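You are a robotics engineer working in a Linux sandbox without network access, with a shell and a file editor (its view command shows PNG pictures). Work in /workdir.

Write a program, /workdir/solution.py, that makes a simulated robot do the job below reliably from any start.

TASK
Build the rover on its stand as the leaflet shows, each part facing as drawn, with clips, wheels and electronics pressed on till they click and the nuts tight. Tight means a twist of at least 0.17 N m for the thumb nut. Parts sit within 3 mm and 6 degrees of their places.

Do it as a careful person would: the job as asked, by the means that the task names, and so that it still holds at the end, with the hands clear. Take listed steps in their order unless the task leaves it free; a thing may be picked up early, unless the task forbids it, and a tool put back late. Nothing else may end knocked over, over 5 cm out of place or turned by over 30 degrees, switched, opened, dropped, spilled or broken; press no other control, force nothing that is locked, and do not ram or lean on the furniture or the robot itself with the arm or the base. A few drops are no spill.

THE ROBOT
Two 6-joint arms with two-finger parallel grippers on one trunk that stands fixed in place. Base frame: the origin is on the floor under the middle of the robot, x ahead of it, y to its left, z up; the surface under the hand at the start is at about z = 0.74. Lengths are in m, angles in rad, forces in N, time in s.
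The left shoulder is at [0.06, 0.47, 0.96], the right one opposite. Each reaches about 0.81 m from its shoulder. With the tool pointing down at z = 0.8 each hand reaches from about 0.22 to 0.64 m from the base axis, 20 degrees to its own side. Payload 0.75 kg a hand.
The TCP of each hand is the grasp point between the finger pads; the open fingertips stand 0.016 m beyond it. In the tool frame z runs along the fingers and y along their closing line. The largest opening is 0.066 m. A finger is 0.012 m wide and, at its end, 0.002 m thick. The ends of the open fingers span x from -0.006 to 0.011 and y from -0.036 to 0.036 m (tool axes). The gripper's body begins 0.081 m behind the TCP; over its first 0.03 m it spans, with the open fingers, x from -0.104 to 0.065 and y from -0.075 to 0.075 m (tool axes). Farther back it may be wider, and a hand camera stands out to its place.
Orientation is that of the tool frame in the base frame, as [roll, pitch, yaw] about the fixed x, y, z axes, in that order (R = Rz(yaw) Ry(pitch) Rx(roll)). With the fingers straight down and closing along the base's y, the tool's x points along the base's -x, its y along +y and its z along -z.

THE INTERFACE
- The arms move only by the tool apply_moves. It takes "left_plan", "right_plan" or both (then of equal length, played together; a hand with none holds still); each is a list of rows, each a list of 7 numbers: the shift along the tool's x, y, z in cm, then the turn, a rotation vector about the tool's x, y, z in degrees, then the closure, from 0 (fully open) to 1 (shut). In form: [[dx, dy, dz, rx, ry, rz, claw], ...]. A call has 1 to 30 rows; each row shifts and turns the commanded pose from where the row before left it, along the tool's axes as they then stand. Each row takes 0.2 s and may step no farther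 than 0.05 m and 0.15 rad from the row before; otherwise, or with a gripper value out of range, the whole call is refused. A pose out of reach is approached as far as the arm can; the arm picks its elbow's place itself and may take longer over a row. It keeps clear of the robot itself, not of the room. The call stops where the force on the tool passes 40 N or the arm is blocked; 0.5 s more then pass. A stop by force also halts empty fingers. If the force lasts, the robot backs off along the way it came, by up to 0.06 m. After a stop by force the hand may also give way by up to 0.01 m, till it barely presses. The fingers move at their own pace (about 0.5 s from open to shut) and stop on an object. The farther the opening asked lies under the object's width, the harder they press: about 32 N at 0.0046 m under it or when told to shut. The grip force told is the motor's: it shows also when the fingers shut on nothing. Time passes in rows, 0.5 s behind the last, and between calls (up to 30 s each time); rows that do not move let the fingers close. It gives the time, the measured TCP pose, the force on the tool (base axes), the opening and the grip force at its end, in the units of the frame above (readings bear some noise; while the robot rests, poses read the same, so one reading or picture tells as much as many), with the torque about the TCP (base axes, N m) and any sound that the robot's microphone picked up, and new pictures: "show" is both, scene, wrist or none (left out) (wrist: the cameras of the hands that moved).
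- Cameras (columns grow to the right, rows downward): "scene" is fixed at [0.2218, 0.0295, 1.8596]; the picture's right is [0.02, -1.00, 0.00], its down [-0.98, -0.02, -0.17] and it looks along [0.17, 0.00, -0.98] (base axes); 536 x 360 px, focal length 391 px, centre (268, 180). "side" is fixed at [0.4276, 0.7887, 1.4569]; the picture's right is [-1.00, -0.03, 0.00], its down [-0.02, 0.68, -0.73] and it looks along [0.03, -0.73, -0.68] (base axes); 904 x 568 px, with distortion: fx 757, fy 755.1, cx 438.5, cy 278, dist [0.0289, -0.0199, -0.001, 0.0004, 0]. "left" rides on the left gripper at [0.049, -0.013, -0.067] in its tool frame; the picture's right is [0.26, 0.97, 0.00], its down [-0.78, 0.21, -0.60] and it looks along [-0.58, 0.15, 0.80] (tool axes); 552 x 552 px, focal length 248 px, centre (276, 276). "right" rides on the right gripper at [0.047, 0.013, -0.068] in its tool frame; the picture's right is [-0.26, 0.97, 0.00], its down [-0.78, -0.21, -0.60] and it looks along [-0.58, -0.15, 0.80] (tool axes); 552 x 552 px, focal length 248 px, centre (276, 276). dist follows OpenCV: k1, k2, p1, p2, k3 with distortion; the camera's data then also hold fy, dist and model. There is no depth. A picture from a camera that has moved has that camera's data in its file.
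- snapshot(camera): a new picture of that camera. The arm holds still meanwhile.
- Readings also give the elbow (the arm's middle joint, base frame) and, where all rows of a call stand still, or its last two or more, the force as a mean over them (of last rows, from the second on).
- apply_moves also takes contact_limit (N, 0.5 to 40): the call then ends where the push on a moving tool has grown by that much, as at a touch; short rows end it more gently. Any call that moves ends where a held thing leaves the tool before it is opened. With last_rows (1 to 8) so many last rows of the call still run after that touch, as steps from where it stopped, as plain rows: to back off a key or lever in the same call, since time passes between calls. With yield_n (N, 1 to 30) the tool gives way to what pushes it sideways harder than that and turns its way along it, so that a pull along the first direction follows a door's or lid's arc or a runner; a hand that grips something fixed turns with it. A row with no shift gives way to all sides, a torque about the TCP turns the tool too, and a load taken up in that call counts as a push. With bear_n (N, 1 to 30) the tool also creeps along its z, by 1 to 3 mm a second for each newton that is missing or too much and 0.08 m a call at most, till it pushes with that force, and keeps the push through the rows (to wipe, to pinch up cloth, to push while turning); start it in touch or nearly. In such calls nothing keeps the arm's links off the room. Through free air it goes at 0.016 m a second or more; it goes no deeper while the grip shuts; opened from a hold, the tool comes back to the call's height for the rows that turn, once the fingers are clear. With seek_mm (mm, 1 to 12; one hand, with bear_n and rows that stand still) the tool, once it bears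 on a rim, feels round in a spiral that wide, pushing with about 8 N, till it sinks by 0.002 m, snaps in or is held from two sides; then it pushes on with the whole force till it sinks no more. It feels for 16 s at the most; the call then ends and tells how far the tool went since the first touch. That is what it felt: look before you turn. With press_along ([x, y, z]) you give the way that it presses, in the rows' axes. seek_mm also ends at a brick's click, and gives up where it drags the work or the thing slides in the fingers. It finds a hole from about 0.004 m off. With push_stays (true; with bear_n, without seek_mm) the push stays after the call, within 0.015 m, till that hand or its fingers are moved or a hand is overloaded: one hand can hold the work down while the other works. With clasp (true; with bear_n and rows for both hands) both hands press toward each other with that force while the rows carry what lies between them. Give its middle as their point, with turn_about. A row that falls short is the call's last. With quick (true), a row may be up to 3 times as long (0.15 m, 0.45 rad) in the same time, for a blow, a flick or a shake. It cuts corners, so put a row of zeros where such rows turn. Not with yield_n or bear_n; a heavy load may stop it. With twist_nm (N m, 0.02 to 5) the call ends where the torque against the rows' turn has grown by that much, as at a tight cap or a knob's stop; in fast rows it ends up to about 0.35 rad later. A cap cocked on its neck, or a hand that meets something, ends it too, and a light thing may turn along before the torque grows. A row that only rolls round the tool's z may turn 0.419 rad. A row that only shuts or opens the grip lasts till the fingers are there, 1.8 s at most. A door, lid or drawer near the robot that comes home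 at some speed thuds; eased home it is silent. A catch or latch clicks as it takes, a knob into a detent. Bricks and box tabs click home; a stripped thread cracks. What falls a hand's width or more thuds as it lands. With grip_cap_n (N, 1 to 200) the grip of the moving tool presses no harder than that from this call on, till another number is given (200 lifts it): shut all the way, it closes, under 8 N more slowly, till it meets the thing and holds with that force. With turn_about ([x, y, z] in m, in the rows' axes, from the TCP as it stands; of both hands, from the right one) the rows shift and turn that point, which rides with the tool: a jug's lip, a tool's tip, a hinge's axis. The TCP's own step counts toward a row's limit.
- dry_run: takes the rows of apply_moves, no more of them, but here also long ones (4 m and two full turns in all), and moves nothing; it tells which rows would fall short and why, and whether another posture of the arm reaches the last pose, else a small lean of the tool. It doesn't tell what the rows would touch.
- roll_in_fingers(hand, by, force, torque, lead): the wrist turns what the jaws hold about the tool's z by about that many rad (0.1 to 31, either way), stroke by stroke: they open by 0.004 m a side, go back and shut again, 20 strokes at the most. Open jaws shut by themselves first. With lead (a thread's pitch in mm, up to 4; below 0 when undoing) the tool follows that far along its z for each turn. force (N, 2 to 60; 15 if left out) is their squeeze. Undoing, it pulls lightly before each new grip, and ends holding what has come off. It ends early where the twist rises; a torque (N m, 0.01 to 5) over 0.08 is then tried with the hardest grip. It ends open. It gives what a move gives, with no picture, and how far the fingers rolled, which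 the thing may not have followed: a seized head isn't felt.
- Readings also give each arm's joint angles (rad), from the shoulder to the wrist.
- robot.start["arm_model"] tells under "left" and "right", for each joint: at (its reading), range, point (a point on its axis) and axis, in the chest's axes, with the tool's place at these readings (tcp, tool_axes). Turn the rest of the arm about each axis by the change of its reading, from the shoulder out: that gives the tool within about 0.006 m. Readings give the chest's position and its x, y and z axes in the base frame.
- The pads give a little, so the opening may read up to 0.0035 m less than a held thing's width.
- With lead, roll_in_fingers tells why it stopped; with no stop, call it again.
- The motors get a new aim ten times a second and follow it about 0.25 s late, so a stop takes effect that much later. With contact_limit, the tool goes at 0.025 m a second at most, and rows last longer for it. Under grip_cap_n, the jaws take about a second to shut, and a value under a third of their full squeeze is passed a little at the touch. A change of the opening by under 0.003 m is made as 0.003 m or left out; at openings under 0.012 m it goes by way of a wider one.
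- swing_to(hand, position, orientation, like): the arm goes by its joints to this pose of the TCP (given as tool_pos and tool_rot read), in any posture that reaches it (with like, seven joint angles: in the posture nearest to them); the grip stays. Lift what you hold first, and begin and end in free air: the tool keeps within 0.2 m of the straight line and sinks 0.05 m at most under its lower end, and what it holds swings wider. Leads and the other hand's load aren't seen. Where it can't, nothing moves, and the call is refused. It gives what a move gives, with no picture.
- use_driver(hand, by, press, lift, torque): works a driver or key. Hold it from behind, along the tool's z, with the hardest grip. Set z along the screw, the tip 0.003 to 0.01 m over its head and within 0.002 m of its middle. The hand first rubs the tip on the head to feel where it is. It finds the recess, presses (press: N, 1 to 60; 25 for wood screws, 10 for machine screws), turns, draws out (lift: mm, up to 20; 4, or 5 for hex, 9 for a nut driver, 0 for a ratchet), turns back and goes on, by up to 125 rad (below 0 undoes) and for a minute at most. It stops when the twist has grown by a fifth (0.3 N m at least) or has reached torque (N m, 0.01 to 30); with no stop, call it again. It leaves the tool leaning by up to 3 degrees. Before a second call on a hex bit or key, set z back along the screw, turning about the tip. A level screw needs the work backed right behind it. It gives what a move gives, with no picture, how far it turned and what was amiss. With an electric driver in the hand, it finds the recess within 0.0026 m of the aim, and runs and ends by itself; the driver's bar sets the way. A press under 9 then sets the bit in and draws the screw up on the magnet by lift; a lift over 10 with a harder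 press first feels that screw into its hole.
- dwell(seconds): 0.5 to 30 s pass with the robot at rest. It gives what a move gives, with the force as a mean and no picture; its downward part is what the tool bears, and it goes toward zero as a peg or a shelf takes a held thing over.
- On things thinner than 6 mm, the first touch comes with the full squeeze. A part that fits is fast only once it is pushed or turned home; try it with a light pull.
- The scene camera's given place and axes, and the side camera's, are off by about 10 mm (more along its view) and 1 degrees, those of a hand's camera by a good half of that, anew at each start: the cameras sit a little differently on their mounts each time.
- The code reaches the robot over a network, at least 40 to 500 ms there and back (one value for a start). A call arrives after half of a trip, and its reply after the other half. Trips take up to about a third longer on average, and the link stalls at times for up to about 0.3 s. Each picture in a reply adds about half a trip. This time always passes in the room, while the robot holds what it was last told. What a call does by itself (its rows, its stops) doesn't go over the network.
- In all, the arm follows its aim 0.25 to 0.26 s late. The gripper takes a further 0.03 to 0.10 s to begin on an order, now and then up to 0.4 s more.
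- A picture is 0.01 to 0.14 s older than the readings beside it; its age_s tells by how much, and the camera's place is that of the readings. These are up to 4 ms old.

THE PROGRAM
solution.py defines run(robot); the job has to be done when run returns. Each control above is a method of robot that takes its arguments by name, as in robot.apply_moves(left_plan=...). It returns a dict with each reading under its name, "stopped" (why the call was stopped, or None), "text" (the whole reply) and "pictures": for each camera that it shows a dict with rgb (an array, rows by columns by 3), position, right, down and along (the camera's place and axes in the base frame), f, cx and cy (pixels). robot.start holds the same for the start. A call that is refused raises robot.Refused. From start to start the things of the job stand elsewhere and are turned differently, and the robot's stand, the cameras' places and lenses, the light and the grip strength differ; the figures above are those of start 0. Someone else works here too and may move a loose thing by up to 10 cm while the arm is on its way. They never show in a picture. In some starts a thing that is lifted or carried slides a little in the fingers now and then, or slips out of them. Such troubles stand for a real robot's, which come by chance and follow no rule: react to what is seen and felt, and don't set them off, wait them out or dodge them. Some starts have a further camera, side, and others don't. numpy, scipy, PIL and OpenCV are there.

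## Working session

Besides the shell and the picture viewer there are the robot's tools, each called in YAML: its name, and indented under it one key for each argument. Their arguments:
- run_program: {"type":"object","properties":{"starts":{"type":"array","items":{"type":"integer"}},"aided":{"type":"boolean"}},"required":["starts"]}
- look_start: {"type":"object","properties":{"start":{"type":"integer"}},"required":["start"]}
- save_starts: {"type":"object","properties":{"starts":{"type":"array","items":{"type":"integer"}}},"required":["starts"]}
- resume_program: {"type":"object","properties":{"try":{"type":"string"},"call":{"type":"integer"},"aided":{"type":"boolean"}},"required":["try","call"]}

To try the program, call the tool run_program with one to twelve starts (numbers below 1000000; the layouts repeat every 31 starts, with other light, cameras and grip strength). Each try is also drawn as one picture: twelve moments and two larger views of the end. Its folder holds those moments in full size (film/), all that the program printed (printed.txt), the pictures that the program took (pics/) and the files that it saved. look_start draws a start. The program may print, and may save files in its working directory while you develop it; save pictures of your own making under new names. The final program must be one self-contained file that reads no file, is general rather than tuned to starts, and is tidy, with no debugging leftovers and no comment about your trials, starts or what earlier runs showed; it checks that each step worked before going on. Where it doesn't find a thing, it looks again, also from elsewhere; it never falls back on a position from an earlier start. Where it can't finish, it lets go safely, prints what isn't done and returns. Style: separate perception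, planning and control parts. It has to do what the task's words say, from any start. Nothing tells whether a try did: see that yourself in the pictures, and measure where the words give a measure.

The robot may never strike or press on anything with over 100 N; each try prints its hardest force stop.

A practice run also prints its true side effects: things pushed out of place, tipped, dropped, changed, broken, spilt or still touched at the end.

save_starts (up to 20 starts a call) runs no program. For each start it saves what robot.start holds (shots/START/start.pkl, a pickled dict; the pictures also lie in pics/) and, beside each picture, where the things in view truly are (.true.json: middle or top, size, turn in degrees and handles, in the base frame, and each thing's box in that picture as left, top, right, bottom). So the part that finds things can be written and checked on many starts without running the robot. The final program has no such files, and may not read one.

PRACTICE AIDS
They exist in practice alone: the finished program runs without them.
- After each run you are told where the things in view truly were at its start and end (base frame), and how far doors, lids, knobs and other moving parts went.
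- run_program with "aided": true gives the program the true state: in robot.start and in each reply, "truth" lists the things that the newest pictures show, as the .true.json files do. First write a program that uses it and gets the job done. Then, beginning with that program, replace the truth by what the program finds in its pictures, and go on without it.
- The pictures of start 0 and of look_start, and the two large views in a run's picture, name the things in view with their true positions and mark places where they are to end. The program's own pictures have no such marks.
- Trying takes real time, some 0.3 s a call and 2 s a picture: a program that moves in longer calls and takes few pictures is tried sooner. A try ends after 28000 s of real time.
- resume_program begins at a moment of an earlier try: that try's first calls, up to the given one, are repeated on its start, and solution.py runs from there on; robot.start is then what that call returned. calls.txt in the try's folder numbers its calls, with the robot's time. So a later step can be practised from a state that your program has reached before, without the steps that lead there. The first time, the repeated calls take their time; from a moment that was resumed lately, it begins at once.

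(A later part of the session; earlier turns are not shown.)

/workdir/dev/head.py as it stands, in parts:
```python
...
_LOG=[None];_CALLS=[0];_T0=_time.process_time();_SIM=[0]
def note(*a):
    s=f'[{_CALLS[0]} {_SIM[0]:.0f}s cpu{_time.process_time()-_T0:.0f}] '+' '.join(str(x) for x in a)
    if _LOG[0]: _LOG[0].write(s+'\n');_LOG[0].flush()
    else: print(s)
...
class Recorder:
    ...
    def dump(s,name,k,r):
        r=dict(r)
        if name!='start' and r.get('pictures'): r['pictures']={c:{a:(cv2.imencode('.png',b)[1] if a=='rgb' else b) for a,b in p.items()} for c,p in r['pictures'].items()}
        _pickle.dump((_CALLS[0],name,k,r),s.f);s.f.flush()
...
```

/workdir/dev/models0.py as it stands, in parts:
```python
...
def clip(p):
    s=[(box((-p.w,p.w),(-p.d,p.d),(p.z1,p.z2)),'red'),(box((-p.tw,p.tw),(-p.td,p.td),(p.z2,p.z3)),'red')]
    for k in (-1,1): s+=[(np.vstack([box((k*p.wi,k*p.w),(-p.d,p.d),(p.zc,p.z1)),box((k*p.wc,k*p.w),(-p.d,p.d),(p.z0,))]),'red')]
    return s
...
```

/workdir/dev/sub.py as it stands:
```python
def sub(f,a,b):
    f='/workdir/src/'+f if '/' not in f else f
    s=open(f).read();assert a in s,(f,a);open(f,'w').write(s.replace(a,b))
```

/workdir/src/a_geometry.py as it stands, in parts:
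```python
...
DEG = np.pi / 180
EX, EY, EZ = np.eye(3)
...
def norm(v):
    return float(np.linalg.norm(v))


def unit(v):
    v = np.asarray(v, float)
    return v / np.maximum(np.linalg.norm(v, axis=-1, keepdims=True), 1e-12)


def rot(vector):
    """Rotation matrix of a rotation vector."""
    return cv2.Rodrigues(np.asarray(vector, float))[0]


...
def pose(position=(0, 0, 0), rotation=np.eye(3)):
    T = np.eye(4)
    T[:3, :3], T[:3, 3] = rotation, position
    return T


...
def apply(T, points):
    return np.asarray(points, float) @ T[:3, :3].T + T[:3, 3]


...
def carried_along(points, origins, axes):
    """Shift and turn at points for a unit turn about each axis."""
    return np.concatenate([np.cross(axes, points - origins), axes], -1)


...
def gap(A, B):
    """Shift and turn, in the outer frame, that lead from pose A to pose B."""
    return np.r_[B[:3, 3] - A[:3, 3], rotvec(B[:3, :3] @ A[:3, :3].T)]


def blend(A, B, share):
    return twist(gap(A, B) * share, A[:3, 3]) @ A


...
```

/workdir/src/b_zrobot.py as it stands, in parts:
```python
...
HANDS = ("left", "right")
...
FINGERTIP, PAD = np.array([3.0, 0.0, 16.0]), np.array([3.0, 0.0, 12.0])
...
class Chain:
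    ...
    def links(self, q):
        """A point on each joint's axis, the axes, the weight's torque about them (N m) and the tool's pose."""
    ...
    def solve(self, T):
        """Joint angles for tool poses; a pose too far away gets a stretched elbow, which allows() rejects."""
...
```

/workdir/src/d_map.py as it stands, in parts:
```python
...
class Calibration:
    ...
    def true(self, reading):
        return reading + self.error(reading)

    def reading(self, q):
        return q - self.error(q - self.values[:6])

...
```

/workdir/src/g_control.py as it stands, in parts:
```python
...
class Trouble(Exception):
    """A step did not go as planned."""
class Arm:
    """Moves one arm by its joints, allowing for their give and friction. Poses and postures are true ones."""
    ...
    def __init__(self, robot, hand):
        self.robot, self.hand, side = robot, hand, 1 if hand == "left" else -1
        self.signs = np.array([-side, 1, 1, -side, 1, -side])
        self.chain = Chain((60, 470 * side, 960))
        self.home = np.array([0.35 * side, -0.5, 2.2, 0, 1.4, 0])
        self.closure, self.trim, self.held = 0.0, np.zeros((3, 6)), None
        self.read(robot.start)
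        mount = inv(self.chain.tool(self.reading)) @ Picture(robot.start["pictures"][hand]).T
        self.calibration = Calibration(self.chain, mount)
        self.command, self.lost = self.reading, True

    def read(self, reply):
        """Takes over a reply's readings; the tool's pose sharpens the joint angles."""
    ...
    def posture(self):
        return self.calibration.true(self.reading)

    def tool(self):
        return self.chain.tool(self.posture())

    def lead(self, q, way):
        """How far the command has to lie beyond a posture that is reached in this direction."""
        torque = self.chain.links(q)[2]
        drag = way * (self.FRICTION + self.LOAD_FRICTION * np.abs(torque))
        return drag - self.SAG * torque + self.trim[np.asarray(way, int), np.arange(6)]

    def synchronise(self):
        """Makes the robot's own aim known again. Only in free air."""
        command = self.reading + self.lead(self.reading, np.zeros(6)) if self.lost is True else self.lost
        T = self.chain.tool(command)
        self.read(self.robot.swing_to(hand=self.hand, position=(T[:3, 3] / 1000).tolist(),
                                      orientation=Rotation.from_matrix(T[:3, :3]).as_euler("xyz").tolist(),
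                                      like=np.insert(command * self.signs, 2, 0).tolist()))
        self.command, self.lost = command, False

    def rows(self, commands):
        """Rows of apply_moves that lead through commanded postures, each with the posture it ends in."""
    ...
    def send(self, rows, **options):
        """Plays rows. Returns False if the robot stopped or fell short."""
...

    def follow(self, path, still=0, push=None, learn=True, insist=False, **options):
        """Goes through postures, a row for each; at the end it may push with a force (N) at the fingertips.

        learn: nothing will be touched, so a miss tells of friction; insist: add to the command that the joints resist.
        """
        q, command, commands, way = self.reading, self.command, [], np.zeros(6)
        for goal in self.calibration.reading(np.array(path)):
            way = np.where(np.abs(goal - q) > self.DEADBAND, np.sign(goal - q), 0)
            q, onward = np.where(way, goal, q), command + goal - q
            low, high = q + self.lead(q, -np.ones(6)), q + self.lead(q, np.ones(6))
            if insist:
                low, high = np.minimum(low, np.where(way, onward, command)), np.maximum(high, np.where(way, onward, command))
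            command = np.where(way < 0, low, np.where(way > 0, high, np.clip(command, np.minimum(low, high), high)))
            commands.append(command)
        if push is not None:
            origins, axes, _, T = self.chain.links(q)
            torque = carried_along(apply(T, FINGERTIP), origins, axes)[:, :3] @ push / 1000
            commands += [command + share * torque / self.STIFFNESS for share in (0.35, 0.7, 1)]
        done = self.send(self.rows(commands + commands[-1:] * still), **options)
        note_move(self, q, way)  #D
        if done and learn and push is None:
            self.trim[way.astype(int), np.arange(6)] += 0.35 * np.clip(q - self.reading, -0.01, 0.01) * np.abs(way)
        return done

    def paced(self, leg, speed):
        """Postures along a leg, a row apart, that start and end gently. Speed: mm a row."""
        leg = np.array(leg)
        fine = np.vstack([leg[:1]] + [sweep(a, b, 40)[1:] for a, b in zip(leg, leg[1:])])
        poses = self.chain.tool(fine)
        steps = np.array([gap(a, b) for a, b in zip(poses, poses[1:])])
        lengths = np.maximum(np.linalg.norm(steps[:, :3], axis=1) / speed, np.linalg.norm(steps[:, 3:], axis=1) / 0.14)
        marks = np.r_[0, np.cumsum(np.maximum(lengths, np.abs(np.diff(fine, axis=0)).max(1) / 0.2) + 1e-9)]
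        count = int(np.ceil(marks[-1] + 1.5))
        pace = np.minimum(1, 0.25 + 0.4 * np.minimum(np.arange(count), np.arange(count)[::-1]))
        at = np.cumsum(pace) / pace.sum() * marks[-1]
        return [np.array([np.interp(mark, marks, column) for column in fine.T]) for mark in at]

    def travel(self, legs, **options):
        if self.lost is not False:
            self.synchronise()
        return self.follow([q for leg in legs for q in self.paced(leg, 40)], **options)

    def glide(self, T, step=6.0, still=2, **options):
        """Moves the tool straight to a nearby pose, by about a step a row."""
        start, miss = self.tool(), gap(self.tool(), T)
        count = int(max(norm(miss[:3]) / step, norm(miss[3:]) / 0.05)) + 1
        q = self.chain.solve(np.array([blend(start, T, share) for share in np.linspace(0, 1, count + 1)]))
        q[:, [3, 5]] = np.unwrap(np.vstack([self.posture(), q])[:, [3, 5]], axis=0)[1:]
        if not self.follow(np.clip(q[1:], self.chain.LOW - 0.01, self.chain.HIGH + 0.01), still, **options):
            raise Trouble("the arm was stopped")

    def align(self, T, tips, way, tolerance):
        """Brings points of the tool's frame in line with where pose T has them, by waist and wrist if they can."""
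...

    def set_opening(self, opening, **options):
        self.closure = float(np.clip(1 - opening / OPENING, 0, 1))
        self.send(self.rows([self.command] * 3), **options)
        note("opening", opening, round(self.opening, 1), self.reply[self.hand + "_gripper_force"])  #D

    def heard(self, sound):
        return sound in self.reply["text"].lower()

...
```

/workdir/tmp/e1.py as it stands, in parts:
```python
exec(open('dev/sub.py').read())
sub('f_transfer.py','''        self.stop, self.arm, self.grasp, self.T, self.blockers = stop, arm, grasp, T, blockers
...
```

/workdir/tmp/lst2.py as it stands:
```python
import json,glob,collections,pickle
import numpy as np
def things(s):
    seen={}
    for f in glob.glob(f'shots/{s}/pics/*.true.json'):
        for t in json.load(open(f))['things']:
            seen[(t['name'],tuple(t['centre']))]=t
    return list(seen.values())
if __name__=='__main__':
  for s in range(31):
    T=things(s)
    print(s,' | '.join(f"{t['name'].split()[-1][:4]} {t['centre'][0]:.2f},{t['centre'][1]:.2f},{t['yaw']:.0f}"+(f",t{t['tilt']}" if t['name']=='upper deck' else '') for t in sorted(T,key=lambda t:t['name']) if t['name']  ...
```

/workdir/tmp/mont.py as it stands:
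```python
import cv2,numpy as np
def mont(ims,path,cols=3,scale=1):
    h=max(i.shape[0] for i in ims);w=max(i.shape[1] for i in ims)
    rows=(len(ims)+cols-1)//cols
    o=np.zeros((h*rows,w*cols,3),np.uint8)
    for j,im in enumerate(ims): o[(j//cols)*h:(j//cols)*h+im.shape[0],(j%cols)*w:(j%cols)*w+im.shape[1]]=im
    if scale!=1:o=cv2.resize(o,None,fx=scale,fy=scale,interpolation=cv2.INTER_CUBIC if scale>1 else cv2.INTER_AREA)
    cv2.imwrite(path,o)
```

```bash
cd /workdir && cat src/h_job.py src/i_handling.py src/j_build.py dev/head.py build.sh res.sh
```

```text
# ======================================================================================
# The job
# ======================================================================================

class Station:
    """Both arms and their map: looking and getting about."""

    def __init__(self, robot):
        self.robot = robot
        self.arms = [Arm(robot, hand) for hand in HANDS]
        self.world = World([arm.calibration for arm in self.arms])

    def router(self, arm):
        return Router(arm.chain, arm.bodies(), Room(self.world.obstacles()))

    def go(self, arm, q, **options):
        """Takes an arm to a posture by a free way, after sending the other one home."""
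        for other in self.arms:
            if other is not arm and np.abs(other.posture() - other.home).max() > 0.2 and q is not arm.home:
                self.go(other, other.home)
        legs = self.router(arm).route(arm.posture(), q)
        if legs is None:
            raise Trouble("no free way")
        if not arm.travel(legs, **options):
            raise Trouble("the arm was stopped on its way")

    def view(self, arm, target, distance, direction=-EZ, roll=None):
        """A picture of a point from about that far and that direction, or None if there is no such place."""
        router = self.router(arm)
        for q in viewpoints(arm.chain, arm.calibration.mount(), target, distance, direction, arm.posture(), roll)[:60]:
            if router.margin([q], 25) >= 25:
                self.go(arm, q, still=2, show="wrist")
                return arm.picture()
        return None

    def look(self, arm, focus=None, thorough=False):
        """Updates what the hand holds and where the arm is from a new picture. Returns it and the parts' qualities."""
        picture = arm.picture()
        if arm.held and arm.held.follow(picture, self.world.parts) < 0.25:
            note("LOAD UNSEEN")  #D
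        qualities = self.world.observe(picture, focus, thorough)
        note_look(self, arm, picture, focus)  #D
        return picture, qualities

    def get_bearings(self):
        """Finds the leaflet and the stand in the fixed cameras, and calibrates both arms on the stand."""
        for arm in self.arms:
            arm.lost = arm.home
            arm.synchronise()
        cameras = [name for name in ("scene", "side") if name in self.robot.start["pictures"]]
        pictures = [Picture(self.robot.snapshot(camera=name)["pictures"][name]) for name in cameras]
        leaflet = Part(LEAFLET, max(map(find_leaflet, pictures), key=lambda entry: entry[0])[1])
        stand = Part(STAND, max((find_stand(p, [leaflet]) for p in pictures), key=lambda entry: entry[0])[1])
        note("leaflet", leaflet.T[:3, 3], "stand", stand.T[:3, 3])  #D
        self.world.parts += [leaflet, stand]
        self.world.table = np.vstack([stand.middle(), apply(leaflet.T, [(0, -200, 0), (0, 200, 0)])])
        for arm in self.arms:
            outward = unit((stand.middle() - arm.chain.shoulder) * [1, 1, 0])
            aside = np.cross(EZ, outward)
            views = [(260, 0.3, 0, 0), (230, 0.4, 0.5, 1.3), (230, 0.4, -0.5, -1.3), (230, 1.0, 0, 0), (220, 0.7, 0, 2.6)]
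            pictures = [self.view(arm, stand.middle(), distance, unit(out * outward + side * aside - EZ), roll)
                        for distance, out, side, roll in views]
            pictures = [picture for picture in pictures if picture]
            arm.calibration.find_fingers(pictures)
            for picture in pictures:
                picture.screen()
                quality = follow_up(picture, stand, 80, [leaflet])
                note("stand view", round(quality, 2), gap(picture.T, arm.calibration.camera(picture.reading)))  #D
                if quality > 0.4:
                    self.world.register(picture, 2, [stand])
                    self.world.adjust(5)

    def survey(self, round_number):
        """Pictures of the whole table; later rounds look from nearer and from other sides."""
        xs, ys, distance = ((290, 450, 600, 720), (70, 270, 470), 290)
        if round_number:
            xs, ys, distance = ((270, 400, 530, 660), (30 + 40 * round_number, 220, 380, 540), 215)
        pictures = []
        for arm in self.arms[::-1]:
            side = np.sign(arm.chain.shoulder[1])
            for row, y in enumerate(ys):
                for x in xs[::(-1) ** row]:
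                    direction = unit([0.35 * bool(round_number), (0, 0.35, -0.35)[round_number] * side, -1])
                    pictures.append(self.view(arm, np.array([x, y * side, TABLE_Z]), distance, direction))
        return [picture for picture in pictures if picture]

    def missing(self):
        """How many parts of each kind are not on the map."""
        counts = {kind: count - len(self.world.of(kind)) - sum(arm.holds(kind) for arm in self.arms)
                  for kind, count in KIT.items()}
        return {kind: count for kind, count in counts.items() if count > 0}

    def take_stock(self, needed, rounds=(0, 1, 2)):
        """Looks over the table till all parts of the needed kinds are on the map."""
        for round_number in rounds:
            if not set(needed) & set(self.missing()):
                return
            finder = Finder(self.world, self.survey(round_number))
            finder.tighten(reach=6)
            wanted = list(self.missing().items())
            wanted[2:2] = [(kind, 1) for kind in HOLDERS if not self.world.of(kind)]
            for kind, count in wanted:
                if finder.find(kind, count) and kind in (CHASSIS, DECK, MOTOR):
                    finder.tighten()
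            finder.tighten()

    def nearest_arm(self, point):
        return min(self.arms, key=lambda arm: norm(point - arm.chain.shoulder) + 500 * bool(arm.held))

    def search_around(self, spot, doubted=None):
        """Looks around a place from several sides, and enters what is missing from the map there."""
        arm, target = self.nearest_arm(spot), np.array([*spot[:2], TABLE_Z])
        outward = unit((target - arm.chain.shoulder) * [1, 1, 0])
        shifts = [70 * rot(a * DEG * EZ) @ outward for a in (0, 120, 240)]
        pictures = [self.view(arm, target + shift, 225, unit(0.45 * outward - shift / 200 - EZ)) for shift in shifts]
        finder = Finder(self.world, [picture for picture in pictures + [self.view(arm, target, 180)] if picture])
        finder.tighten()
        if doubted and doubted.absences:
            self.world.remove(doubted)
        for kind, count in self.missing().items():
            finder.find(kind, count)
        finder.tighten()

    def update_map(self):
        """Finds again the loose parts that pictures no longer show in their places."""
        for part in list(self.world.parts):
            if part.loose() and part.absences >= 3:
                self.search_around(part.middle(), part)


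class Handler(Station):
    """Takes parts up and puts them down or into their seats."""

    def pinpoint(self, picture, part):
        """Makes sure that a part is where the map has it, or finds it close by."""
        poses = [spin(angle * DEG * EZ, part.middle()) @ part.T for angle in (0, -12, 12)]
        others = [other for other in self.world.parts if other is not part]
        results = []
        for T in [part.T] + [T for _, T in match_poses(picture, part.shape, poses, 12, others)[:2]]:
            trial = Part(part.kind, T)
            fit = Fit([(picture, trial)], [Finder.tie(trial)], others).run(6, 400)
            results.append((fit.quality(trial)[0] + 0.05 * (T is part.T), trial.T))
        quality, T = max(results, key=lambda entry: entry[0])
        shift = np.abs(apply(T, part.shape.corners) - apply(part.kind.nearest(part.T, T), part.shape.corners)).max()
        note("pinpoint", part.kind.name, round(quality, 2), round(shift, 1))  #D
        if quality < 0.35:
            part.absences = 9
            raise Trouble(f"the {part.kind.name} is not where it was")
        if shift > 2.5:
            self.world.moved(part, T)

    def take(self, visit, part):
        arm, grasp, grip = visit.arm, visit.grasp, inv(part.T) @ visit.T
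        square = inv(part.T) @ part.kind.nearest(part.T, visit.T @ inv(grasp.T)) @ grasp.T
        arm.set_opening(grasp.opening)
        self.go(arm, straight(arm.chain, visit.T, 40 * EZ)[-1], still=2, show="wrist")
        picture = arm.picture()
        self.pinpoint(picture, part)
        self.world.observe(picture, part, True)
        note_look(self, arm, picture, part)  #D
        arm.glide(pose(14 * EZ) @ part.T @ grip, show="wrist")
        self.look(arm, part)
        arm.glide(pose(1.0 * EZ) @ part.T @ grip, 3)
        arm.align(part.T @ grip, PAD[None], 0 * EZ, 0.8)
        arm.set_opening(0, show="wrist")
        if abs(arm.opening - grasp.width + 1.5) > 4:
            arm.set_opening(grasp.opening)
            raise Trouble(f"the {part.kind.name} is not properly between the fingers")
        self.world.remove(part)
        arm.held = Load(part.kind, inv(arm.tool()) @ part.T, square, grasp.width)
        arm.held.settle(arm.picture(), self.world.parts)
        arm.glide(pose(30 * EZ) @ arm.tool(), 5, show="wrist")
        self.look(arm)

    def let_go(self, arm, opening, seat=None, levels=None):
        """Opens the fingers and lifts the hand. Returns the part that it leaves."""
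        arm.relax()
        part = Part(arm.held.kind, arm.tool() @ arm.held.T, seat, levels)
        arm.set_opening(opening)
        arm.held = None
        self.world.parts.append(part)
        arm.glide(pose(35 * EZ) @ arm.tool(), 5, show="wrist")
        return part

    def park(self, visit):
        arm = visit.arm
        goal = arm.held.kind.nearest(visit.stop.T, visit.T @ arm.held.T)
        self.go(arm, straight(arm.chain, goal @ inv(arm.held.T), 18 * EZ)[-1], still=2, show="wrist")
        self.look(arm)
        arm.glide(pose(-2 * EZ) @ goal @ inv(arm.held.T), 3, learn=False)
        part = self.let_go(arm, visit.grasp.opening)
        part.T = part.kind.settled(part.T)
        picture = arm.picture()
        self.pinpoint(picture, part)
        self.world.observe(picture, part, True)
        note_look(self, arm, picture, part)  #D

    def insert(self, visit, host):
        arm, seat, load = visit.arm, visit.stop.seat, visit.arm.held
        within = inv(host.T) @ load.kind.nearest(host.T @ seat.T, visit.T @ load.T)
        way, tips = host.T[:3, :3] @ seat.way, apply(inv(within) @ seat.T, seat.tips)

        def aim(short, aside=0):
            return pose(aside - way * short) @ host.T @ within @ inv(load.T)

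        def miss():
            return (apply(host.T @ within, tips) - apply(arm.tool() @ load.T, tips)).mean(0)

        self.go(arm, straight(arm.chain, aim(seat.depth + 3), 15 * EZ)[-1], still=2, show="wrist")
        self.look(arm, host, True)
        arm.glide(aim(seat.depth + 2.5), 3, show="wrist")
        self.look(arm, host)
        for aside in search_pattern(way):
            arm.align(aim(seat.depth + 2, aside), apply(load.T, tips), way, 0.3)
            arm.glide(aim(seat.depth - 6, aside), 2, learn=False)
            note("probe", aside, miss(), arm.force)  #D
            self.look(arm, host)
            note("seen", miss())  #D
            if miss() @ way < seat.depth - 2:
                break
            arm.glide(aim(seat.depth + 2, aside), 3, learn=False)
        else:
            raise Trouble(f"the {load.kind.name} does not enter its seat")
        while miss() @ way > 1:
            short = miss() @ way
            arm.glide(aim(max(short - 14, -4), way * short - miss()), 3, learn=False)
            note("advance", miss(), arm.force)  #D
            if miss() @ way > short - 1:
                break
        self.look(arm, host)
        note("seated", miss())  #D
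        if seat.fix == "click":
            for force in (8, 14, 20, 28):
                arm.follow([arm.posture()], 3, push=force * way, show="wrist")
                note("push", force, miss(), arm.force, arm.reply["text"][-200:])  #D
                clicked = arm.heard("click")
                self.look(arm, host)
                note("seen", miss())  #D
                if clicked:
                    break
        return aim, miss, way

    def mount(self, visit, host):
        seat = visit.stop.seat
        self.insert(visit, host)
        part = self.let_go(visit.arm, visit.grasp.opening, seat, [host.T @ seat.T])
        self.look(visit.arm, host, True)
        note("RESULT", seat.kind.name, gap(inv(host.T) @ part.kind.nearest(part.T, host.T @ seat.T), seat.T) * [1, 1, 1, 57, 57, 57])  #D


class Builder(Handler):
    """Works through the leaflet."""

    def __init__(self, robot):
        super().__init__(robot)
        self.seats = [seat for step in assembly_steps() for seat in step]

    def host_pose(self, kind):
        """Where a host is, or where it will be."""
        seated = [part for part in self.world.of(kind) if not part.loose()]
        seat = next((seat for seat in self.seats if seat.kind is kind), None)
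        return seated[0].T if seated else self.host_pose(seat.host) @ seat.T

    def goals(self, seats):
        return [Stop(self.host_pose(seat.host), seat) for seat in seats]

    def filled(self, seat):
        return any(part.seat is seat for part in self.world.parts)

    def holder(self):
        return next((arm for arm in self.arms if arm.held), None)

    def put_aside(self, part, keep_out=(), depth=0):
        """Moves a part to a free place from which it can later go to its seat."""
        goals = self.goals([seat for seat in self.seats if seat.kind is part.kind and not self.filled(seat)])
        _, visits = plan_transfers(self.world, self.arms, part, goals, aside=True, keep_out=keep_out)
        if not visits:
            raise Trouble(f"no way to put the {part.kind.name} aside")
        if self.make_way(part, visits[:2], keep_out, depth + 1):
            self.take(visits[0], part)
            self.park(visits[1])

    def make_way(self, part, visits, keep_out=(), depth=0):
        """True if nothing is in the way of the visits; otherwise it puts one thing aside."""
        blockers = [blocker for visit in visits for blocker in visit.blockers if blocker is not part]
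        if blockers and depth > 2:
            raise Trouble("too many things are in the way")
        if blockers:
            self.put_aside(blockers[0], [*keep_out, *(thing for visit in visits for thing in visit.space(part.kind))], depth)
        return not blockers

    def clear_stand(self, seat):
        """True if no loose part lies where the rover is to be; otherwise it puts one aside."""
        wheels = self.seats.index(seat) >= [seat.kind for seat in self.seats].index(WHEEL)
        shadow = Thing(rover_shadow(wheels), self.host_pose(STAND))
        for part in self.world.parts:
            if part.loose() and part.kind is not CHASSIS and clearance(part.solid(), shadow) < 8:
                self.put_aside(part)
                return False
        return True

    def choose(self, seat):
        """The loose part that is easiest to bring to a seat, and the visits for that."""
        if not any(part.loose() for part in self.world.of(seat.kind)):
            self.take_stock([seat.kind])
        best, goals = (np.inf, [], None), self.goals([seat])
        for part in sorted(self.world.of(seat.kind), key=lambda part: norm(part.middle() - goals[0].T[:3, 3])):
            if part.loose() and best[0] > 2 * Transfers.TRANSFER:
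                best = min(best, (*plan_transfers(self.world, self.arms, part, goals), part), key=lambda entry: entry[0])
        if not best[1]:
            raise Trouble(f"no {seat.kind.name} can be brought to its seat")
        return best[2], best[1]

    def advance(self, seat):
        """Makes one transfer toward filling a seat."""
        self.update_map()
        if not self.clear_stand(seat):
            return
        part, visits = self.choose(seat)
        if not self.make_way(part, visits):
            return
        self.take(visits[0], part)
        if visits[1].stop.seat is None:
            self.park(visits[1])
        else:
            self.mount(visits[1], self.world.of(seat.host)[0])

    def fill(self, seat):
        troubles = 0
        for _ in range(24):
            try:
                self.advance(seat)
            except Trouble as trouble:
                print(f"{seat.kind.name}: {trouble}")
                note("TROUBLE", trouble)  #D
                troubles += 1
                self.recover()
            checkpoint(self)  #D
            if self.filled(seat) or troubles > 7:
                break
        return self.filled(seat)

    def recover(self):
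        if self.holder():
            raise RuntimeError("holding")

    def build(self):
        for seat in self.seats:
            if not self.filled(seat) and not self.fill(seat):
                return
import pickle as _pickle, os as _os, time as _time, sys as _sys, traceback as _tb
np.set_printoptions(precision=2,suppress=True,linewidth=220)
_LOG=[None];_CALLS=[0];_T0=_time.process_time();_SIM=[0]
def note(*a):
    s=f'[{_CALLS[0]} {_SIM[0]:.0f}s cpu{_time.process_time()-_T0:.0f}] '+' '.join(str(x) for x in a)
    if _LOG[0]: _LOG[0].write(s+'\n');_LOG[0].flush()
    else: print(s)
_MOVES=[]
def note_move(arm,q,way): _MOVES.append((_CALLS[0],arm.hand,q,way,arm.reading,arm.command,arm.force,arm.trim.copy()))
class Recorder:
    def __init__(s,robot):
        s.robot=robot;s.start=robot.start;s.Refused=robot.Refused;s.f=open('tape.pkl','wb');s.dump('start',{},robot.start)
    def dump(s,name,k,r):
        r=dict(r)
        if name!='start' and r.get('pictures'): r['pictures']={c:{a:(cv2.imencode('.png',b)[1] if a=='rgb' else b) for a,b in p.items()} for c,p in r['pictures'].items()}
        _pickle.dump((_CALLS[0],name,k,r),s.f);s.f.flush()
    def __getattr__(s,name):
        def call(**k):
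            _CALLS[0]+=1
            r=getattr(s.robot,name)(**k);_SIM[0]=r.get('time_s',_SIM[0]);s.dump(name,k,r);return r
        return call
def read_tape(path):
    out=[]
    with open(path,'rb') as f:
        while True:
            try: out.append(_pickle.load(f))
            except (EOFError,_pickle.UnpicklingError): return out
def unpack(r):
    r=dict(r)
    if r.get('pictures'): r['pictures']={c:{a:(cv2.imdecode(b,1) if a=='rgb' and b.ndim<3 else b) for a,b in p.items()} for c,p in r['pictures'].items()}
    return r
class Replay:
    class Refused(Exception): pass
    class End(BaseException): pass
    def __init__(s,path,at=None):
        s.tape=read_tape(path+'/tape.pkl');s.start=s.tape[0][3];s.k=0
        if at is not None: s.k=[t[0] for t in s.tape].index(at)
    def __getattr__(s,name):
        def call(**k):
            s.k+=1
            if s.k>=len(s.tape): raise s.End()
            n,nm,kk,r=s.tape[s.k];_CALLS[0]=n;_SIM[0]=r.get('time_s',_SIM[0])
            assert nm==name,(n,nm,name)
            return unpack(r)
        return call
class _P(_pickle.Pickler):
    def persistent_id(s,o):
        if isinstance(o,(Recorder,Replay)): return ('robot',)
        if isinstance(o,Kind): return ('kind',o.name)
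        if isinstance(o,type) and globals().get(o.__name__) is o and o.__module__==Kind.__module__: return ('class',o.__name__)
        if isinstance(o,Shape):
            for k in globals().values():
                if isinstance(k,Kind):
                    if k.shape is o: return ('shape',k.name)
                    if k.body is o: return ('body',k.name)
    def reducer_override(s,o):
        if type(o).__module__==Kind.__module__ and not isinstance(o,type) and hasattr(o,'__dict__') and globals().get(type(o).__name__) is type(o):
            import copyreg
            return copyreg._reconstructor,(type(o),object,None),o.__dict__
        return NotImplemented
def save_state(o,path):
    with open(path,'wb') as f: _P(f).dump((_CALLS[0],o))
def load_state(path,robot=None):
    kinds={k.name:k for k in globals().values() if isinstance(k,Kind)}
    class U(_pickle.Unpickler):
        def persistent_load(s,p):
            return robot if p[0]=='robot' else globals()[p[1]] if p[0]=='class' else kinds[p[1]] if p[0]=='kind' else getattr(kinds[p[1]],p[0])
    n,o=U(open(path,'rb')).load();_CALLS[0]=n;return o
def note_look(st,arm,picture,focus):
    if not _LOG[0]: return
    _os.makedirs('looks',exist_ok=True)
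    things=[Part(p.kind,p.T) for p in st.world.parts if picture.share_seen(p)>0.1 and norm(p.middle()-picture.T[:3,3])<350]
    if arm.held: things.append(Part(arm.held.kind,picture.T@inv(arm.calibration.mount())@arm.held.T))
    save_state((picture.T,picture.f,picture.centre,arm.hand,picture.opening,arm.calibration.mount(),things,arm.held is not None),f'looks/{_CALLS[0]}.pkl')
def checkpoint(st):
    if _LOG[0]: save_state(st,f'state{_CALLS[0]}.pkl');note('checkpoint',sum(st.filled(s) for s in st.seats))
def revive(path,robot):
    st=load_state(path,robot);st.__class__=Builder;old=getattr(st,'seats',[]);st.seats=[x for step in assembly_steps() for x in step]
    for p in st.world.parts+[s.part for s in st.world.sightings]:
        p.__dict__.setdefault('levels',None);p.__dict__.setdefault('absences',0)
        if p.seat is not None and p.seat not in st.seats: p.seat=min([x for x in st.seats if x.kind is p.kind],key=lambda x:norm((x.T-p.seat.T)[:3,3]))
    for a in st.arms:
        c=a.calibration
        if not hasattr(c,'local'): c.local,c.local_doubt,c.locality=np.zeros(6),np.diag(c.LOCAL_SPREAD**2),np.zeros(6)
    return st
#!/bin/bash
# build.sh TAIL  -> dev build ; build.sh -> final build
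cd /workdir
if [ -n "$1" ]; then cat src/*.py dev/head.py "$@" > solution.py; else cat src/*.py | grep -v '  #D$' > solution.py; fi
python3 -c "import ast;ast.parse(open('solution.py').read())"
#!/bin/bash
# res.sh RUN STATE NSEATS : dev build that resumes from a saved state and fills seats up to NSEATS
cd /workdir
cat > tmp/tail.py <<F
def run(robot):
    _LOG[0]=open('log.txt','w');robot=Recorder(robot)
    try:
        st=revive('/workdir/runs/$1/$2.pkl',robot)
        for seat in st.seats[:${3:-99}]:
            if not st.filled(seat) and not st.fill(seat): break
    except Exception: note(_tb.format_exc());print('FAILED')
F
./build.sh tmp/tail.py
```

```bash
cd /workdir && ls runs start0/pics tmp | head -120; cat tmp/lk.py; cat dev/lib.py; ls runs/016_start23; tail -60 runs/016_start23/log.txt | cut -c1-260
```

```text
runs:
002_start1
004_start0
005_start23
006_start23
007_start23
007_start4
007_start9
008_start23
009_start23
010_start23
011_start23
012_start23
013_start0
013_start1
013_start12
013_start17
013_start19
013_start2
013_start26
013_start6
013_start8
013_start9
014_start0
014_start23
015_start23
016_start23
017_start23

start0/pics:
000_left.json
000_left.png
000_right.json
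000_right.png
000_scene.json
000_scene.png
000_side.json
000_side.png

tmp:
a.png
a0.png
a1.png
a2.png
allfind.sh
b.png
bp.py
e1.py
f1.py
f2.py
f3.py
find0.txt
find1.txt
find12.txt
find17.txt
find19.txt
find2.txt
find23.txt
find26.txt
find6.txt
find8.txt
find9.txt
flt.sh
found0.pkl
found1.pkl
found12.pkl
found17.pkl
found19.pkl
found2.pkl
found23.pkl
found26.pkl
found6.pkl
found8.pkl
found9.pkl
fr.py
fr2.py
fr3.py
fr4.py
fr5.py
fr6.py
g1.py
g2.py
g3.py
g4.py
k.py
l1.py
l2.py
lk.py
lst.py
lst2.py
m0.png
m1.png
m12.png
m17.png
m19.png
m2.png
m26.png
m8.png
m9.png
mont.py
mv.py
o1.txt
o2.txt
p1.py
p2.py
q.py
rect.py
s1.py
scenes0.png
scenes1.png
scenes2.png
scenes3.png
t1.py
t2.py
t3.py
t4.py
t5.py
t6.py
t7.py
tail.py
# lk.py RUN CALL[,CALL..] [x0,y0,x1,y1,scale,cols] : pictures of a run with the model's edges
exec(open('/workdir/dev/lib.py').read())
run=glob.glob('/workdir/runs/%03d_*'%int(sys.argv[1]))[0];calls=[int(c) for c in sys.argv[2].split(',')]
x0,y0,x1,y1,sc,cols=eval(sys.argv[3]) if len(sys.argv)>3 else (0,0,552,552,1,3)
plain=len(sys.argv)>4
tape={t[0]:t for t in read_tape(run+'/tape.pkl')};ims=[]
for c in calls:
    pics=unpack(tape[c][3]).get('pictures')
    if not pics: print('no picture',c);continue
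    data=list(pics.values())[0];im=cv2.resize(data['rgb'][y0:y1,x0:x1,::-1],None,fx=sc,fy=sc,interpolation=cv2.INTER_CUBIC)
    f=f'{run}/looks/{c}.pkl'
    if os.path.exists(f) and not plain:
        T,ff,cen,hand,op,mount,things,held=load_state(f);p=Picture(data);p.T=T
        fing=Thing(finger_shape(op),T@inv(mount))
        for k,t in enumerate(things+[fing]):
            o=Outline(p,t,things+[fing])
            for q in (p.project(o.points())+.5-[x0,y0])*sc-.5:
                cv2.circle(im,tuple((q*16).astype(int)),9,(255,0,255) if t is fing else (0,255,255) if held and k==len(things)-1 else (0,255,0),-1,cv2.LINE_AA,4)
    cv2.putText(im,str(c),(5,20),0,0.7,(0,0,255),2);ims.append(im)
if os.path.exists('/workdir/tmp/a.png'): os.remove('/workdir/tmp/a.png')
while len(ims)%cols and len(ims)>cols: ims.append(0*ims[0])
cv2.imwrite('/workdir/tmp/a.png',np.vstack([np.hstack(ims[k:k+cols]) for k in range(0,len(ims),cols)]))
import sys,pickle,json,os,time,glob
sys.path[:0]=['/workdir/tmp']
for f in sorted(glob.glob('/workdir/src/*.py')): exec(compile(open(f).read(),f,'exec'))
exec(compile(open('/workdir/dev/head.py').read(),'head','exec'))
from mont import mont
from lst2 import things as truth
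np.set_printoptions(precision=2,suppress=True,linewidth=200)
def overlay(p,outs,sc=2,size=None,pad=25,label=''):
    uv=np.vstack([p.project(o.points()) for o in outs]+[np.zeros((0,2))])
    if not len(uv): uv=np.array([[200,200],[300,300.]])
    c=(uv.min(0)+uv.max(0))/2;half=np.ptp(uv,axis=0).max()/2+pad
    if size: sc=size/(2*half)
    M=np.array([[sc,0,-(c[0]-half)*sc],[0,sc,-(c[1]-half)*sc]])
    im=cv2.warpAffine(p.rgb[...,::-1].copy(),M,(int(2*half*sc+.5),)*2,flags=cv2.INTER_CUBIC)
    for o in outs:
        if not len(o.index):continue
        t=o.misses(0.9)[1]
        for q,tt in zip(p.project(o.points())@M[:,:2].T+M[:,2],t):
            cv2.circle(im,tuple((q*16).astype(int)),10,(0,255,0) if tt>0.3 else (0,0,255),-1,cv2.LINE_AA,4)
    cv2.putText(im,'%s %s'%(label,' '.join('%.2f'%o.quality() for o in outs[:4])),(5,20),0,0.6,(0,255,255),2)
    return im
def start(s): return pickle.load(open(f'/workdir/shots/{s}/start.pkl','rb'))
calls.txt
film
film.png
log.txt
looks
pics
printed.txt
solution.py
state105.pkl
state123.pkl
state148.pkl
state178.pkl
state207.pkl
state68.pkl
tape.pkl
[190 493s cpu11] load clip 0.46 [ 0.18 -0.02  0.09 -0.04 -0.05 -0.27] free [ 0.49 -0.06 -0.47 -0.1   0.8  -0.48] 0.47
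[190 493s cpu11] observe leafl:0.96(-1.4,0.5,-2.5) stand:0.57(-0.5,-0.3,-0.4) upper:0.63(-0.8,1.9,1.6) space:0.52(0.9,0.8,-1.7) *chass:0.56(0.4,0.3,0.2) batte:0.65(-0.0,0.1,-0.6) motor:0.75(-0.4,-0.1,0.2) motor:0.70(-0.6,1.0,1.2) low [] local [ 0.93 -0.36 -0.0
[190 493s cpu11] align [-1.06 -0.14 -1.46] [ 0.43  0.19 -0.03] 3.78
[191 495s cpu11] align [ 0.66 -0.98  2.67] [ 0.12 -0.56  0.21] 4.57
[192 496s cpu11] align [-0.37 -0.55  0.33] [0.05 0.43 0.14] 2.26
[193 497s cpu11] align [-0.37 -0.55  0.52] [0.04 0.43 0.13] 2.28
[194 499s cpu11] align [-0.45  0.77 -0.45] [0.4  0.79 0.01] 3.09
[196 502s cpu11] probe [0. 0. 0.] [  0.47   0.36 -14.34] [-5.51 10.76  3.  ]
[197 503s cpu11] load clip 0.45 [ 0.09 -0.13 -0.05  0.04  0.13 -0.03] free [ 0.53 -0.31 -0.81  0.25  0.74  0.04] 0.48
[197 503s cpu11] observe leafl:0.96(-1.6,0.4,-2.5) stand:0.58(-0.4,-0.1,-0.5) upper:0.59(-1.1,1.9,1.2) space:0.53(0.4,0.4,-0.8) *chass:0.56(0.2,0.2,0.2) batte:0.64(-0.3,-0.0,-0.6) motor:0.74(-0.6,-0.4,0.3) motor:0.72(-0.9,0.9,0.9) low [] local [ 0.8  -0.46 -0.
[197 503s cpu11] seen [  0.57   0.43 -14.37]
[198 506s cpu11] advance [-0.17 -0.58 -1.83] [-1.91  3.04  4.49]
[199 507s cpu11] advance [-1.44  0.64 -1.61] [-2.3   0.82  7.89]
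[200 508s cpu11] load clip 0.44 [ 0.17 -0.12 -0.02  0.05 -0.07 -0.05] free [ 0.53 -0.22 -0.52  0.22  0.95 -0.06] 0.46
[200 508s cpu11] observe leafl:0.97(-1.9,1.1,-2.2) stand:0.57(-0.2,0.1,-0.1) upper:0.64(-0.8,2.7,1.3) *chass:0.54(-0.7,0.3,0.3) batte:0.58(-1.0,0.3,-0.5) motor:0.66(-1.7,-0.1,0.1) motor:0.72(-1.0,1.7,1.0) low [('space', 0.28)] local [ 0.15 -0.72  0.25 -5.11  0
[200 508s cpu11] seated [-0.98  0.51 -1.57]
[201 511s cpu11] push 8 [ 0.05 -0.64  0.19] [ 2.41 -2.49 14.03] .4358, 1.2499]
left joints allow a turn about the tool's z of: [1.571, -4.363]
chest position: [0.0001, 0.0001, 0.96]
chest axes: [[1.0, 0.0, 0.0002], [0.0, 1.0, 0.0], [-0.0002, 0.0, 1.0]]
heard: snap
[201 511s cpu11] load clip 0.43 [ 0.21 -0.08  0.    0.05 -0.06 -0.03] free [ 0.7  -0.21 -0.44  0.53  1.95 -0.2 ] 0.47
[201 511s cpu11] observe leafl:0.96(-2.1,0.2,-2.4) stand:0.55(-0.5,-0.7,-0.3) upper:0.45(-1.3,2.4,0.7) *chass:0.54(-0.8,-0.3,-1.6) batte:0.55(-0.6,-0.3,-1.7) motor:0.58(-1.7,-1.1,1.3) low [('space', 0.22), ('motor', 0.09)] local [-0.43 -0.12 -0.13 -4.89  0.86 
[201 511s cpu11] seen [ 0.25 -0.4   0.39]
[202 513s cpu12] push 14 [ 2.59 -0.95  1.44] [ 8.12 -7.01 21.99] 0309, -0.4358, 1.2499]
left joints allow a turn about the tool's z of: [1.571, -4.363]
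chest position: [0.0, 0.0001, 0.96]
chest axes: [[1.0, 0.0, 0.0002], [0.0, 1.0, 0.0001], [-0.0002, -0.0001, 1.0]]
[202 513s cpu12] SLIP [ 1.34 -0.09  0.08 -0.76  6.35 -0.2 ] 0.41 0.51
[202 513s cpu12] load clip 0.51 [0. 0. 0. 0. 0. 0.] free [0. 0. 0. 0. 0. 0.] 0.51
[202 513s cpu12] observe stand:0.56(-0.4,-0.9,-0.4) low [('upper', 0.32), ('space', 0.23), ('chass', 0.32), ('batte', 0.29), ('motor', 0.39), ('motor', 0.08)] local [-0.36 -0.15 -0.19 -4.44  0.71  1.84]
[202 513s cpu12] seen [-0.4  -0.95  0.73]
[203 516s cpu12] push 20 [7.48 0.68 7.21] [ 9.8  -5.4  22.82] -0.0309, -0.4358, 1.2499]
left joints allow a turn about the tool's z of: [1.571, -4.363]
chest position: [0.0002, -0.0001, 0.96]
chest axes: [[1.0, 0.0, 0.0], [0.0, 1.0, 0.0003], [0.0, -0.0003, 1.0]]
[203 516s cpu12] SLIP [ 5.57 -0.15  1.64  0.09  2.96  4.09] 0.07 0.35
[203 516s cpu12] load clip 0.35 [0. 0. 0. 0. 0. 0.] free [0. 0. 0. 0. 0. 0.] 0.35
[203 516s cpu12] observe stand:0.46(0.0,-0.8,-0.6) low [('upper', 0.06), ('chass', 0.19), ('batte', 0.13), ('motor', 0.27), ('motor', 0.05)] local [-0.26 -0.2  -0.27 -3.92  0.54  1.68]
[203 516s cpu12] seen [ 1.11 -1.27  5.42]
[204 518s cpu12] STOPPED left stopped in row 7 (left hand): the force on the tool passed its limit at 48 N (the readings are from after the stop); the commanded pose is now the measured one time_s: 518.1
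left_tool_pos: [0.4352, -0.0046, 0.8023]
left_tool_rot: [2.927, -0.487, 0.339]
left_ft_force: [1.0, -1.4, 0.9]
left_mean force: [11.93, -6.13, 37.81]
left_torque: [-0.15, 0.09, -0.11]
left_width: 0.0261
left_gripper_force: 30.2
left_joint angles: [1.037, 0.881, 0.0, 1.136, -0.562, 0.87
[204 518s cpu12] push 28 [2.7  0.51 6.47] [11.93 -6.13 37.81] pop
stops so far: 1, the hardest at 48 N
stopped in row 7 (left hand): the force on the tool passed its limit at 48 N (the readings are from after the stop); the commanded pose is now the measured one
[204 518s cpu12] SLIP [ 2.83  0.51 -3.8  -2.45  5.25  1.33] 0.22 0.54
[204 518s cpu12] load clip 0.54 [0. 0. 0. 0. 0. 0.] free [0. 0. 0. 0. 0. 0.] 0.54
[204 518s cpu12] observe stand:0.48(-0.4,-0.5,0.1) low [('upper', 0.04), ('chass', 0.16), ('batte', 0.15), ('motor', 0.26), ('motor', 0.07)] local [-0.1  -0.22 -0.31 -3.42  0.45  1.46]
[204 518s cpu12] seen [0.34 0.19 1.73]
[206 521s cpu12] opening 38 38.1 0.1
[207 524s cpu12] observe leafl:0.93(-1.1,0.4,-1.7) stand:0.53(-0.1,0.6,0.1) upper:0.63(0.1,0.6,0.9) *chass:0.53(0.5,0.7,0.4) batte:0.76(0.2,0.7,-0.3) motor:0.78(-0.1,0.2,0.7) motor:0.66(-0.3,1.0,1.5) low [('clip', 0.14)] local [ 1.04 -0.42 -0.18 -2.46  0.69  2
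[207 524s cpu12] RESULT clip [ 2.52  0.38  1.71 -0.19  9.29 -3.42]
[207 524s cpu12] checkpoint 5
```

View /workdir/start0/pics/000_side.png

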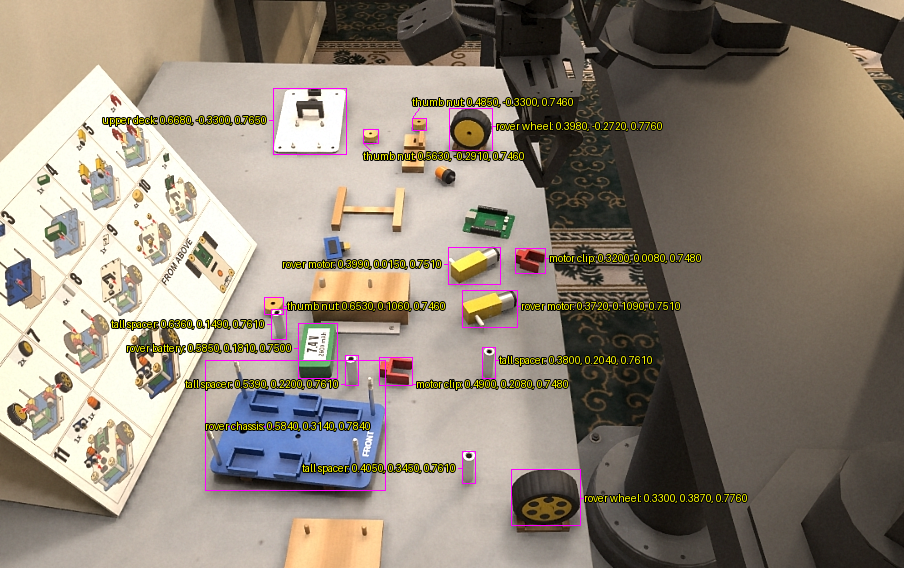

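```bash
cd /workdir
python3 - <<'E'
exec(open('dev/sub.py').read())
f='g_control.py'
s=open('src/'+f).read()
a=s.index("    def follow(self, path");b=s.index("    def paced(")
s=s[:a]+'''    def follow(self, path, still=0, push=None, **options):
        """Goes through postures, a row for each; at the end it may give a push (N) with the fingertips."""
        command, commands = self.command, []
        for goal in self.calibration.reading(np.array(path)):
            way = np.where(np.abs(goal - self.aim) > self.DEADBAND, np.sign(goal - self.aim), 0)
            self.aim = np.where(way, goal, self.aim)
            low, high = self.aim + self.lead(self.aim, -1), self.aim + self.lead(self.aim, 1)
            command = np.where(way < 0, low, np.where(way > 0, high, np.clip(command, low, high)))
            commands.append(command)
        if push is not None:
            origins, axes, _, T = self.chain.links(self.aim)
            torque = carried_along(apply(T, FINGERTIP), origins, axes)[:, :3] @ push / 1000
            commands += [command + share * torque / self.STIFFNESS for share in (0.35, 0.7, 1, 1, 1, 1, 0.5, 0)]
        return self.send(self.rows(commands + commands[-1:] * still), **options)

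'''+s[b:]
a=s.index("    def glide(");b=s.index("    def set_opening(")
s=s[:a]+'''    def glide(self, *poses, step=4.0, still=2, **options):
        """Moves the tool straight from one nearby pose to the next, by about a step a row."""
        first = self.calibration.true(self.aim)
        stops, path = [self.chain.tool(first)] + [pose(self.bias) @ T for T in poses], []
        for start, end in zip(stops, stops[1:]):
            miss = gap(start, end)
            count = int(max(norm(miss[:3]) / step, norm(miss[3:]) / 0.05)) + 1
            path += [blend(start, end, share) for share in np.linspace(0, 1, count + 1)[1:]]
        q = self.chain.solve(np.array(path))
        q[:, [3, 5]] = np.unwrap(np.vstack([first, q])[:, [3, 5]], axis=0)[1:]
        if not self.follow(np.clip(q, self.chain.LOW - 0.01, self.chain.HIGH + 0.01), still, **options):
            raise Trouble("the arm was stopped")

    def learn(self, point, way=np.zeros(3)):
        """Allows from now on for how far a point of the tool fell short of its aim, except along a blocked way."""
        miss = apply(self.chain.tool(self.calibration.true(self.aim)), point) - apply(self.tool(), point) - self.bias
        self.bias = self.bias + miss - way * (way @ miss)

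    def relax(self):
        """Takes back any push."""
        self.aim = self.reading
        self.follow([self.posture()], 1)

'''+s[b:]
open('src/'+f,'w').write(s)
sub(f,"        self.closure, self.trim, self.held = 0.0, np.zeros((3, 6)), None","        self.closure, self.bias, self.held = 0.0, np.zeros(3), None")
sub(f,"        self.command, self.lost = self.reading, True\n\n    def read","        self.aim, self.command, self.lost = self.reading, self.reading, True\n\n    def read")
sub(f,"        return drag - self.SAG * torque + self.trim[np.asarray(way, int), np.arange(6)]","        return drag - self.SAG * torque")
sub(f,"self.lead(self.reading, np.zeros(6))","self.lead(self.reading, 0)")
sub(f,"        self.command, self.lost = command, False","        self.aim, self.command, self.lost = self.reading, command, False")
sub(f,"                self.command, self.lost = self.reading, True\n                return False","                self.aim, self.command, self.lost = self.reading, self.reading, True\n                return False")
sub(f,"            self.synchronise()\n        return self.follow([q","            self.synchronise()\n        self.bias = np.zeros(3)\n        return self.follow([q")
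sub(f,'''        return sound in self.reply["text"].lower()''','''        return sound in str(self.reply.get("heard"))''')
E
cat dev/sub.py; cat > dev/x6.py <<'E'
def run(robot):
    _LOG[0]=open('log.txt','w');robot=Recorder(robot);rng=np.random.default_rng(0);res=[]
    try:
        arms=[Arm(robot,h) for h in HANDS]
        for a in arms: a.lost=a.home;a.synchronise()
        for arm,p,tilt,roll in ((arms[0],(480,40,900),20,0.3),(arms[0],(400,200,900),0,1.5),(arms[1],(560,-20,900),42,-0.5),(arms[1],(450,-80,900),5,1.0)):
            out=unit((np.array(p)-arm.chain.shoulder)*[1,1,0]);tan=np.cross(EZ,out)
            z=unit(np.sin(tilt*DEG)*out-np.cos(tilt*DEG)*EZ);y=rot(roll*z)@tan;T=pose(p,np.c_[np.cross(y,z),y,z])
            q=arm.chain.solve(pose(18*EZ)@T);note('q',q)
            arm.travel([(arm.posture(),q)],still=2)
            arm.glide(T);note('first',apply(T,PAD)-apply(arm.tool(),PAD));arm.learn(PAD)
            for name,up,side,step in (('A',12,0,4),('B',12,4,4),('C',12,0,2),('D',20,0,5)):
                for k in range(6):
                    G=pose(rng.normal(size=3)*[1,1,0])@T
                    via=[pose(up*EZ+side*tan)@G]+([pose(up/2*EZ)@G] if side else [])
                    arm.glide(*via,G,step=step);m=apply(G,PAD)-apply(arm.tool(),PAD)
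                    res.append((name,arm.hand,tilt,k,m@out,m@tan,m[2]));arm.learn(PAD)
                    note(name,k,np.array(res[-1][4:]),'bias',np.array([arm.bias@out,arm.bias@tan,arm.bias[2]]),gap(arm.tool(),G)[3:]/DEG)
                G2=pose(-3*EZ)@G;arm.glide(G2,step=3);m=apply(G2,PAD)-apply(arm.tool(),PAD);note(' onward',np.array([m@out,m@tan,m[2]]))
            arm.travel([(arm.posture(),arm.home)])
    except Exception: note(_tb.format_exc());print('FAILED')
    _pickle.dump(res,open('res.pkl','wb'))
E
./build.sh dev/x6.py
```

```text
def sub(f,a,b):
    f='/workdir/src/'+f if '/' not in f else f
    s=open(f).read();assert a in s,(f,a);open(f,'w').write(s.replace(a,b))
```

run_program:
  starts: [23]

```text
start 23: the program ran to its end; ended at 372 s after 126 calls; force stops 0; side effects: none; picture: runs/018_start23/film.png
truly, at the start (base frame, m): rover chassis middle [0.357, 0.157, 0.784], turned -92.0 degrees; upper deck middle [0.465, -0.215, 0.767], turned 112.0 degrees; rover battery middle [0.28, -0.018, 0.75], turned 21.0 degrees; rover motor middle [0.238, 0.063, 0.751], turned 23.0 degrees; rover motor middle [0.25, -0.149, 0.751], turned 148.0 degrees; tall spacer middle [0.612, 0.25, 0.761], turned -140.0 degrees; tall spacer middle [0.487, 0.151, 0.761], turned -4.0 degrees; tall spacer middle [0.547, 0.078, 0.761], turned 103.0 degrees; tall spacer middle [0.33, 0.336, 0.761], turned 149.0 degrees; rover wheel middle [0.258, 0.294, 0.776], turned -171.0 degrees; motor clip middle [0.335, 0.048, 0.748], turned -112.0 degrees; rover wheel middle [0.267, -0.266, 0.776], turned 30.0 degrees; motor clip middle [0.235, -0.394, 0.748], turned 174.0 degrees; thumb nut middle [0.568, -0.437, 0.746], turned -140.0 degrees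; thumb nut middle [0.614, -0.351, 0.746], turned 77.0 degrees; thumb nut middle [0.457, -0.41, 0.746], turned 39.0 degrees
truly, at the end (base frame, m): rover chassis middle [0.357, 0.157, 0.784], turned -92.0 degrees; upper deck middle [0.465, -0.215, 0.767], turned 112.0 degrees; rover battery middle [0.28, -0.018, 0.75], turned 21.0 degrees; rover motor middle [0.238, 0.063, 0.751], turned 23.0 degrees; rover motor middle [0.25, -0.149, 0.751], turned 148.0 degrees; tall spacer middle [0.612, 0.25, 0.761], turned -140.0 degrees; tall spacer middle [0.487, 0.151, 0.761], turned -4.0 degrees; tall spacer middle [0.547, 0.078, 0.761], turned 103.0 degrees; tall spacer middle [0.33, 0.336, 0.761], turned 149.0 degrees; rover wheel middle [0.258, 0.294, 0.776], turned -171.0 degrees; motor clip middle [0.335, 0.048, 0.748], turned -112.0 degrees; rover wheel middle [0.267, -0.266, 0.776], turned 30.0 degrees; motor clip middle [0.235, -0.394, 0.748], turned 174.0 degrees; thumb nut middle [0.568, -0.437, 0.746], turned -140.0 degrees; thumb nut middle [0.614, -0.351, 0.746], turned 77.0 degrees; thumb nut middle [0.457, -0.41, 0.746], turned 39.0 degrees
```

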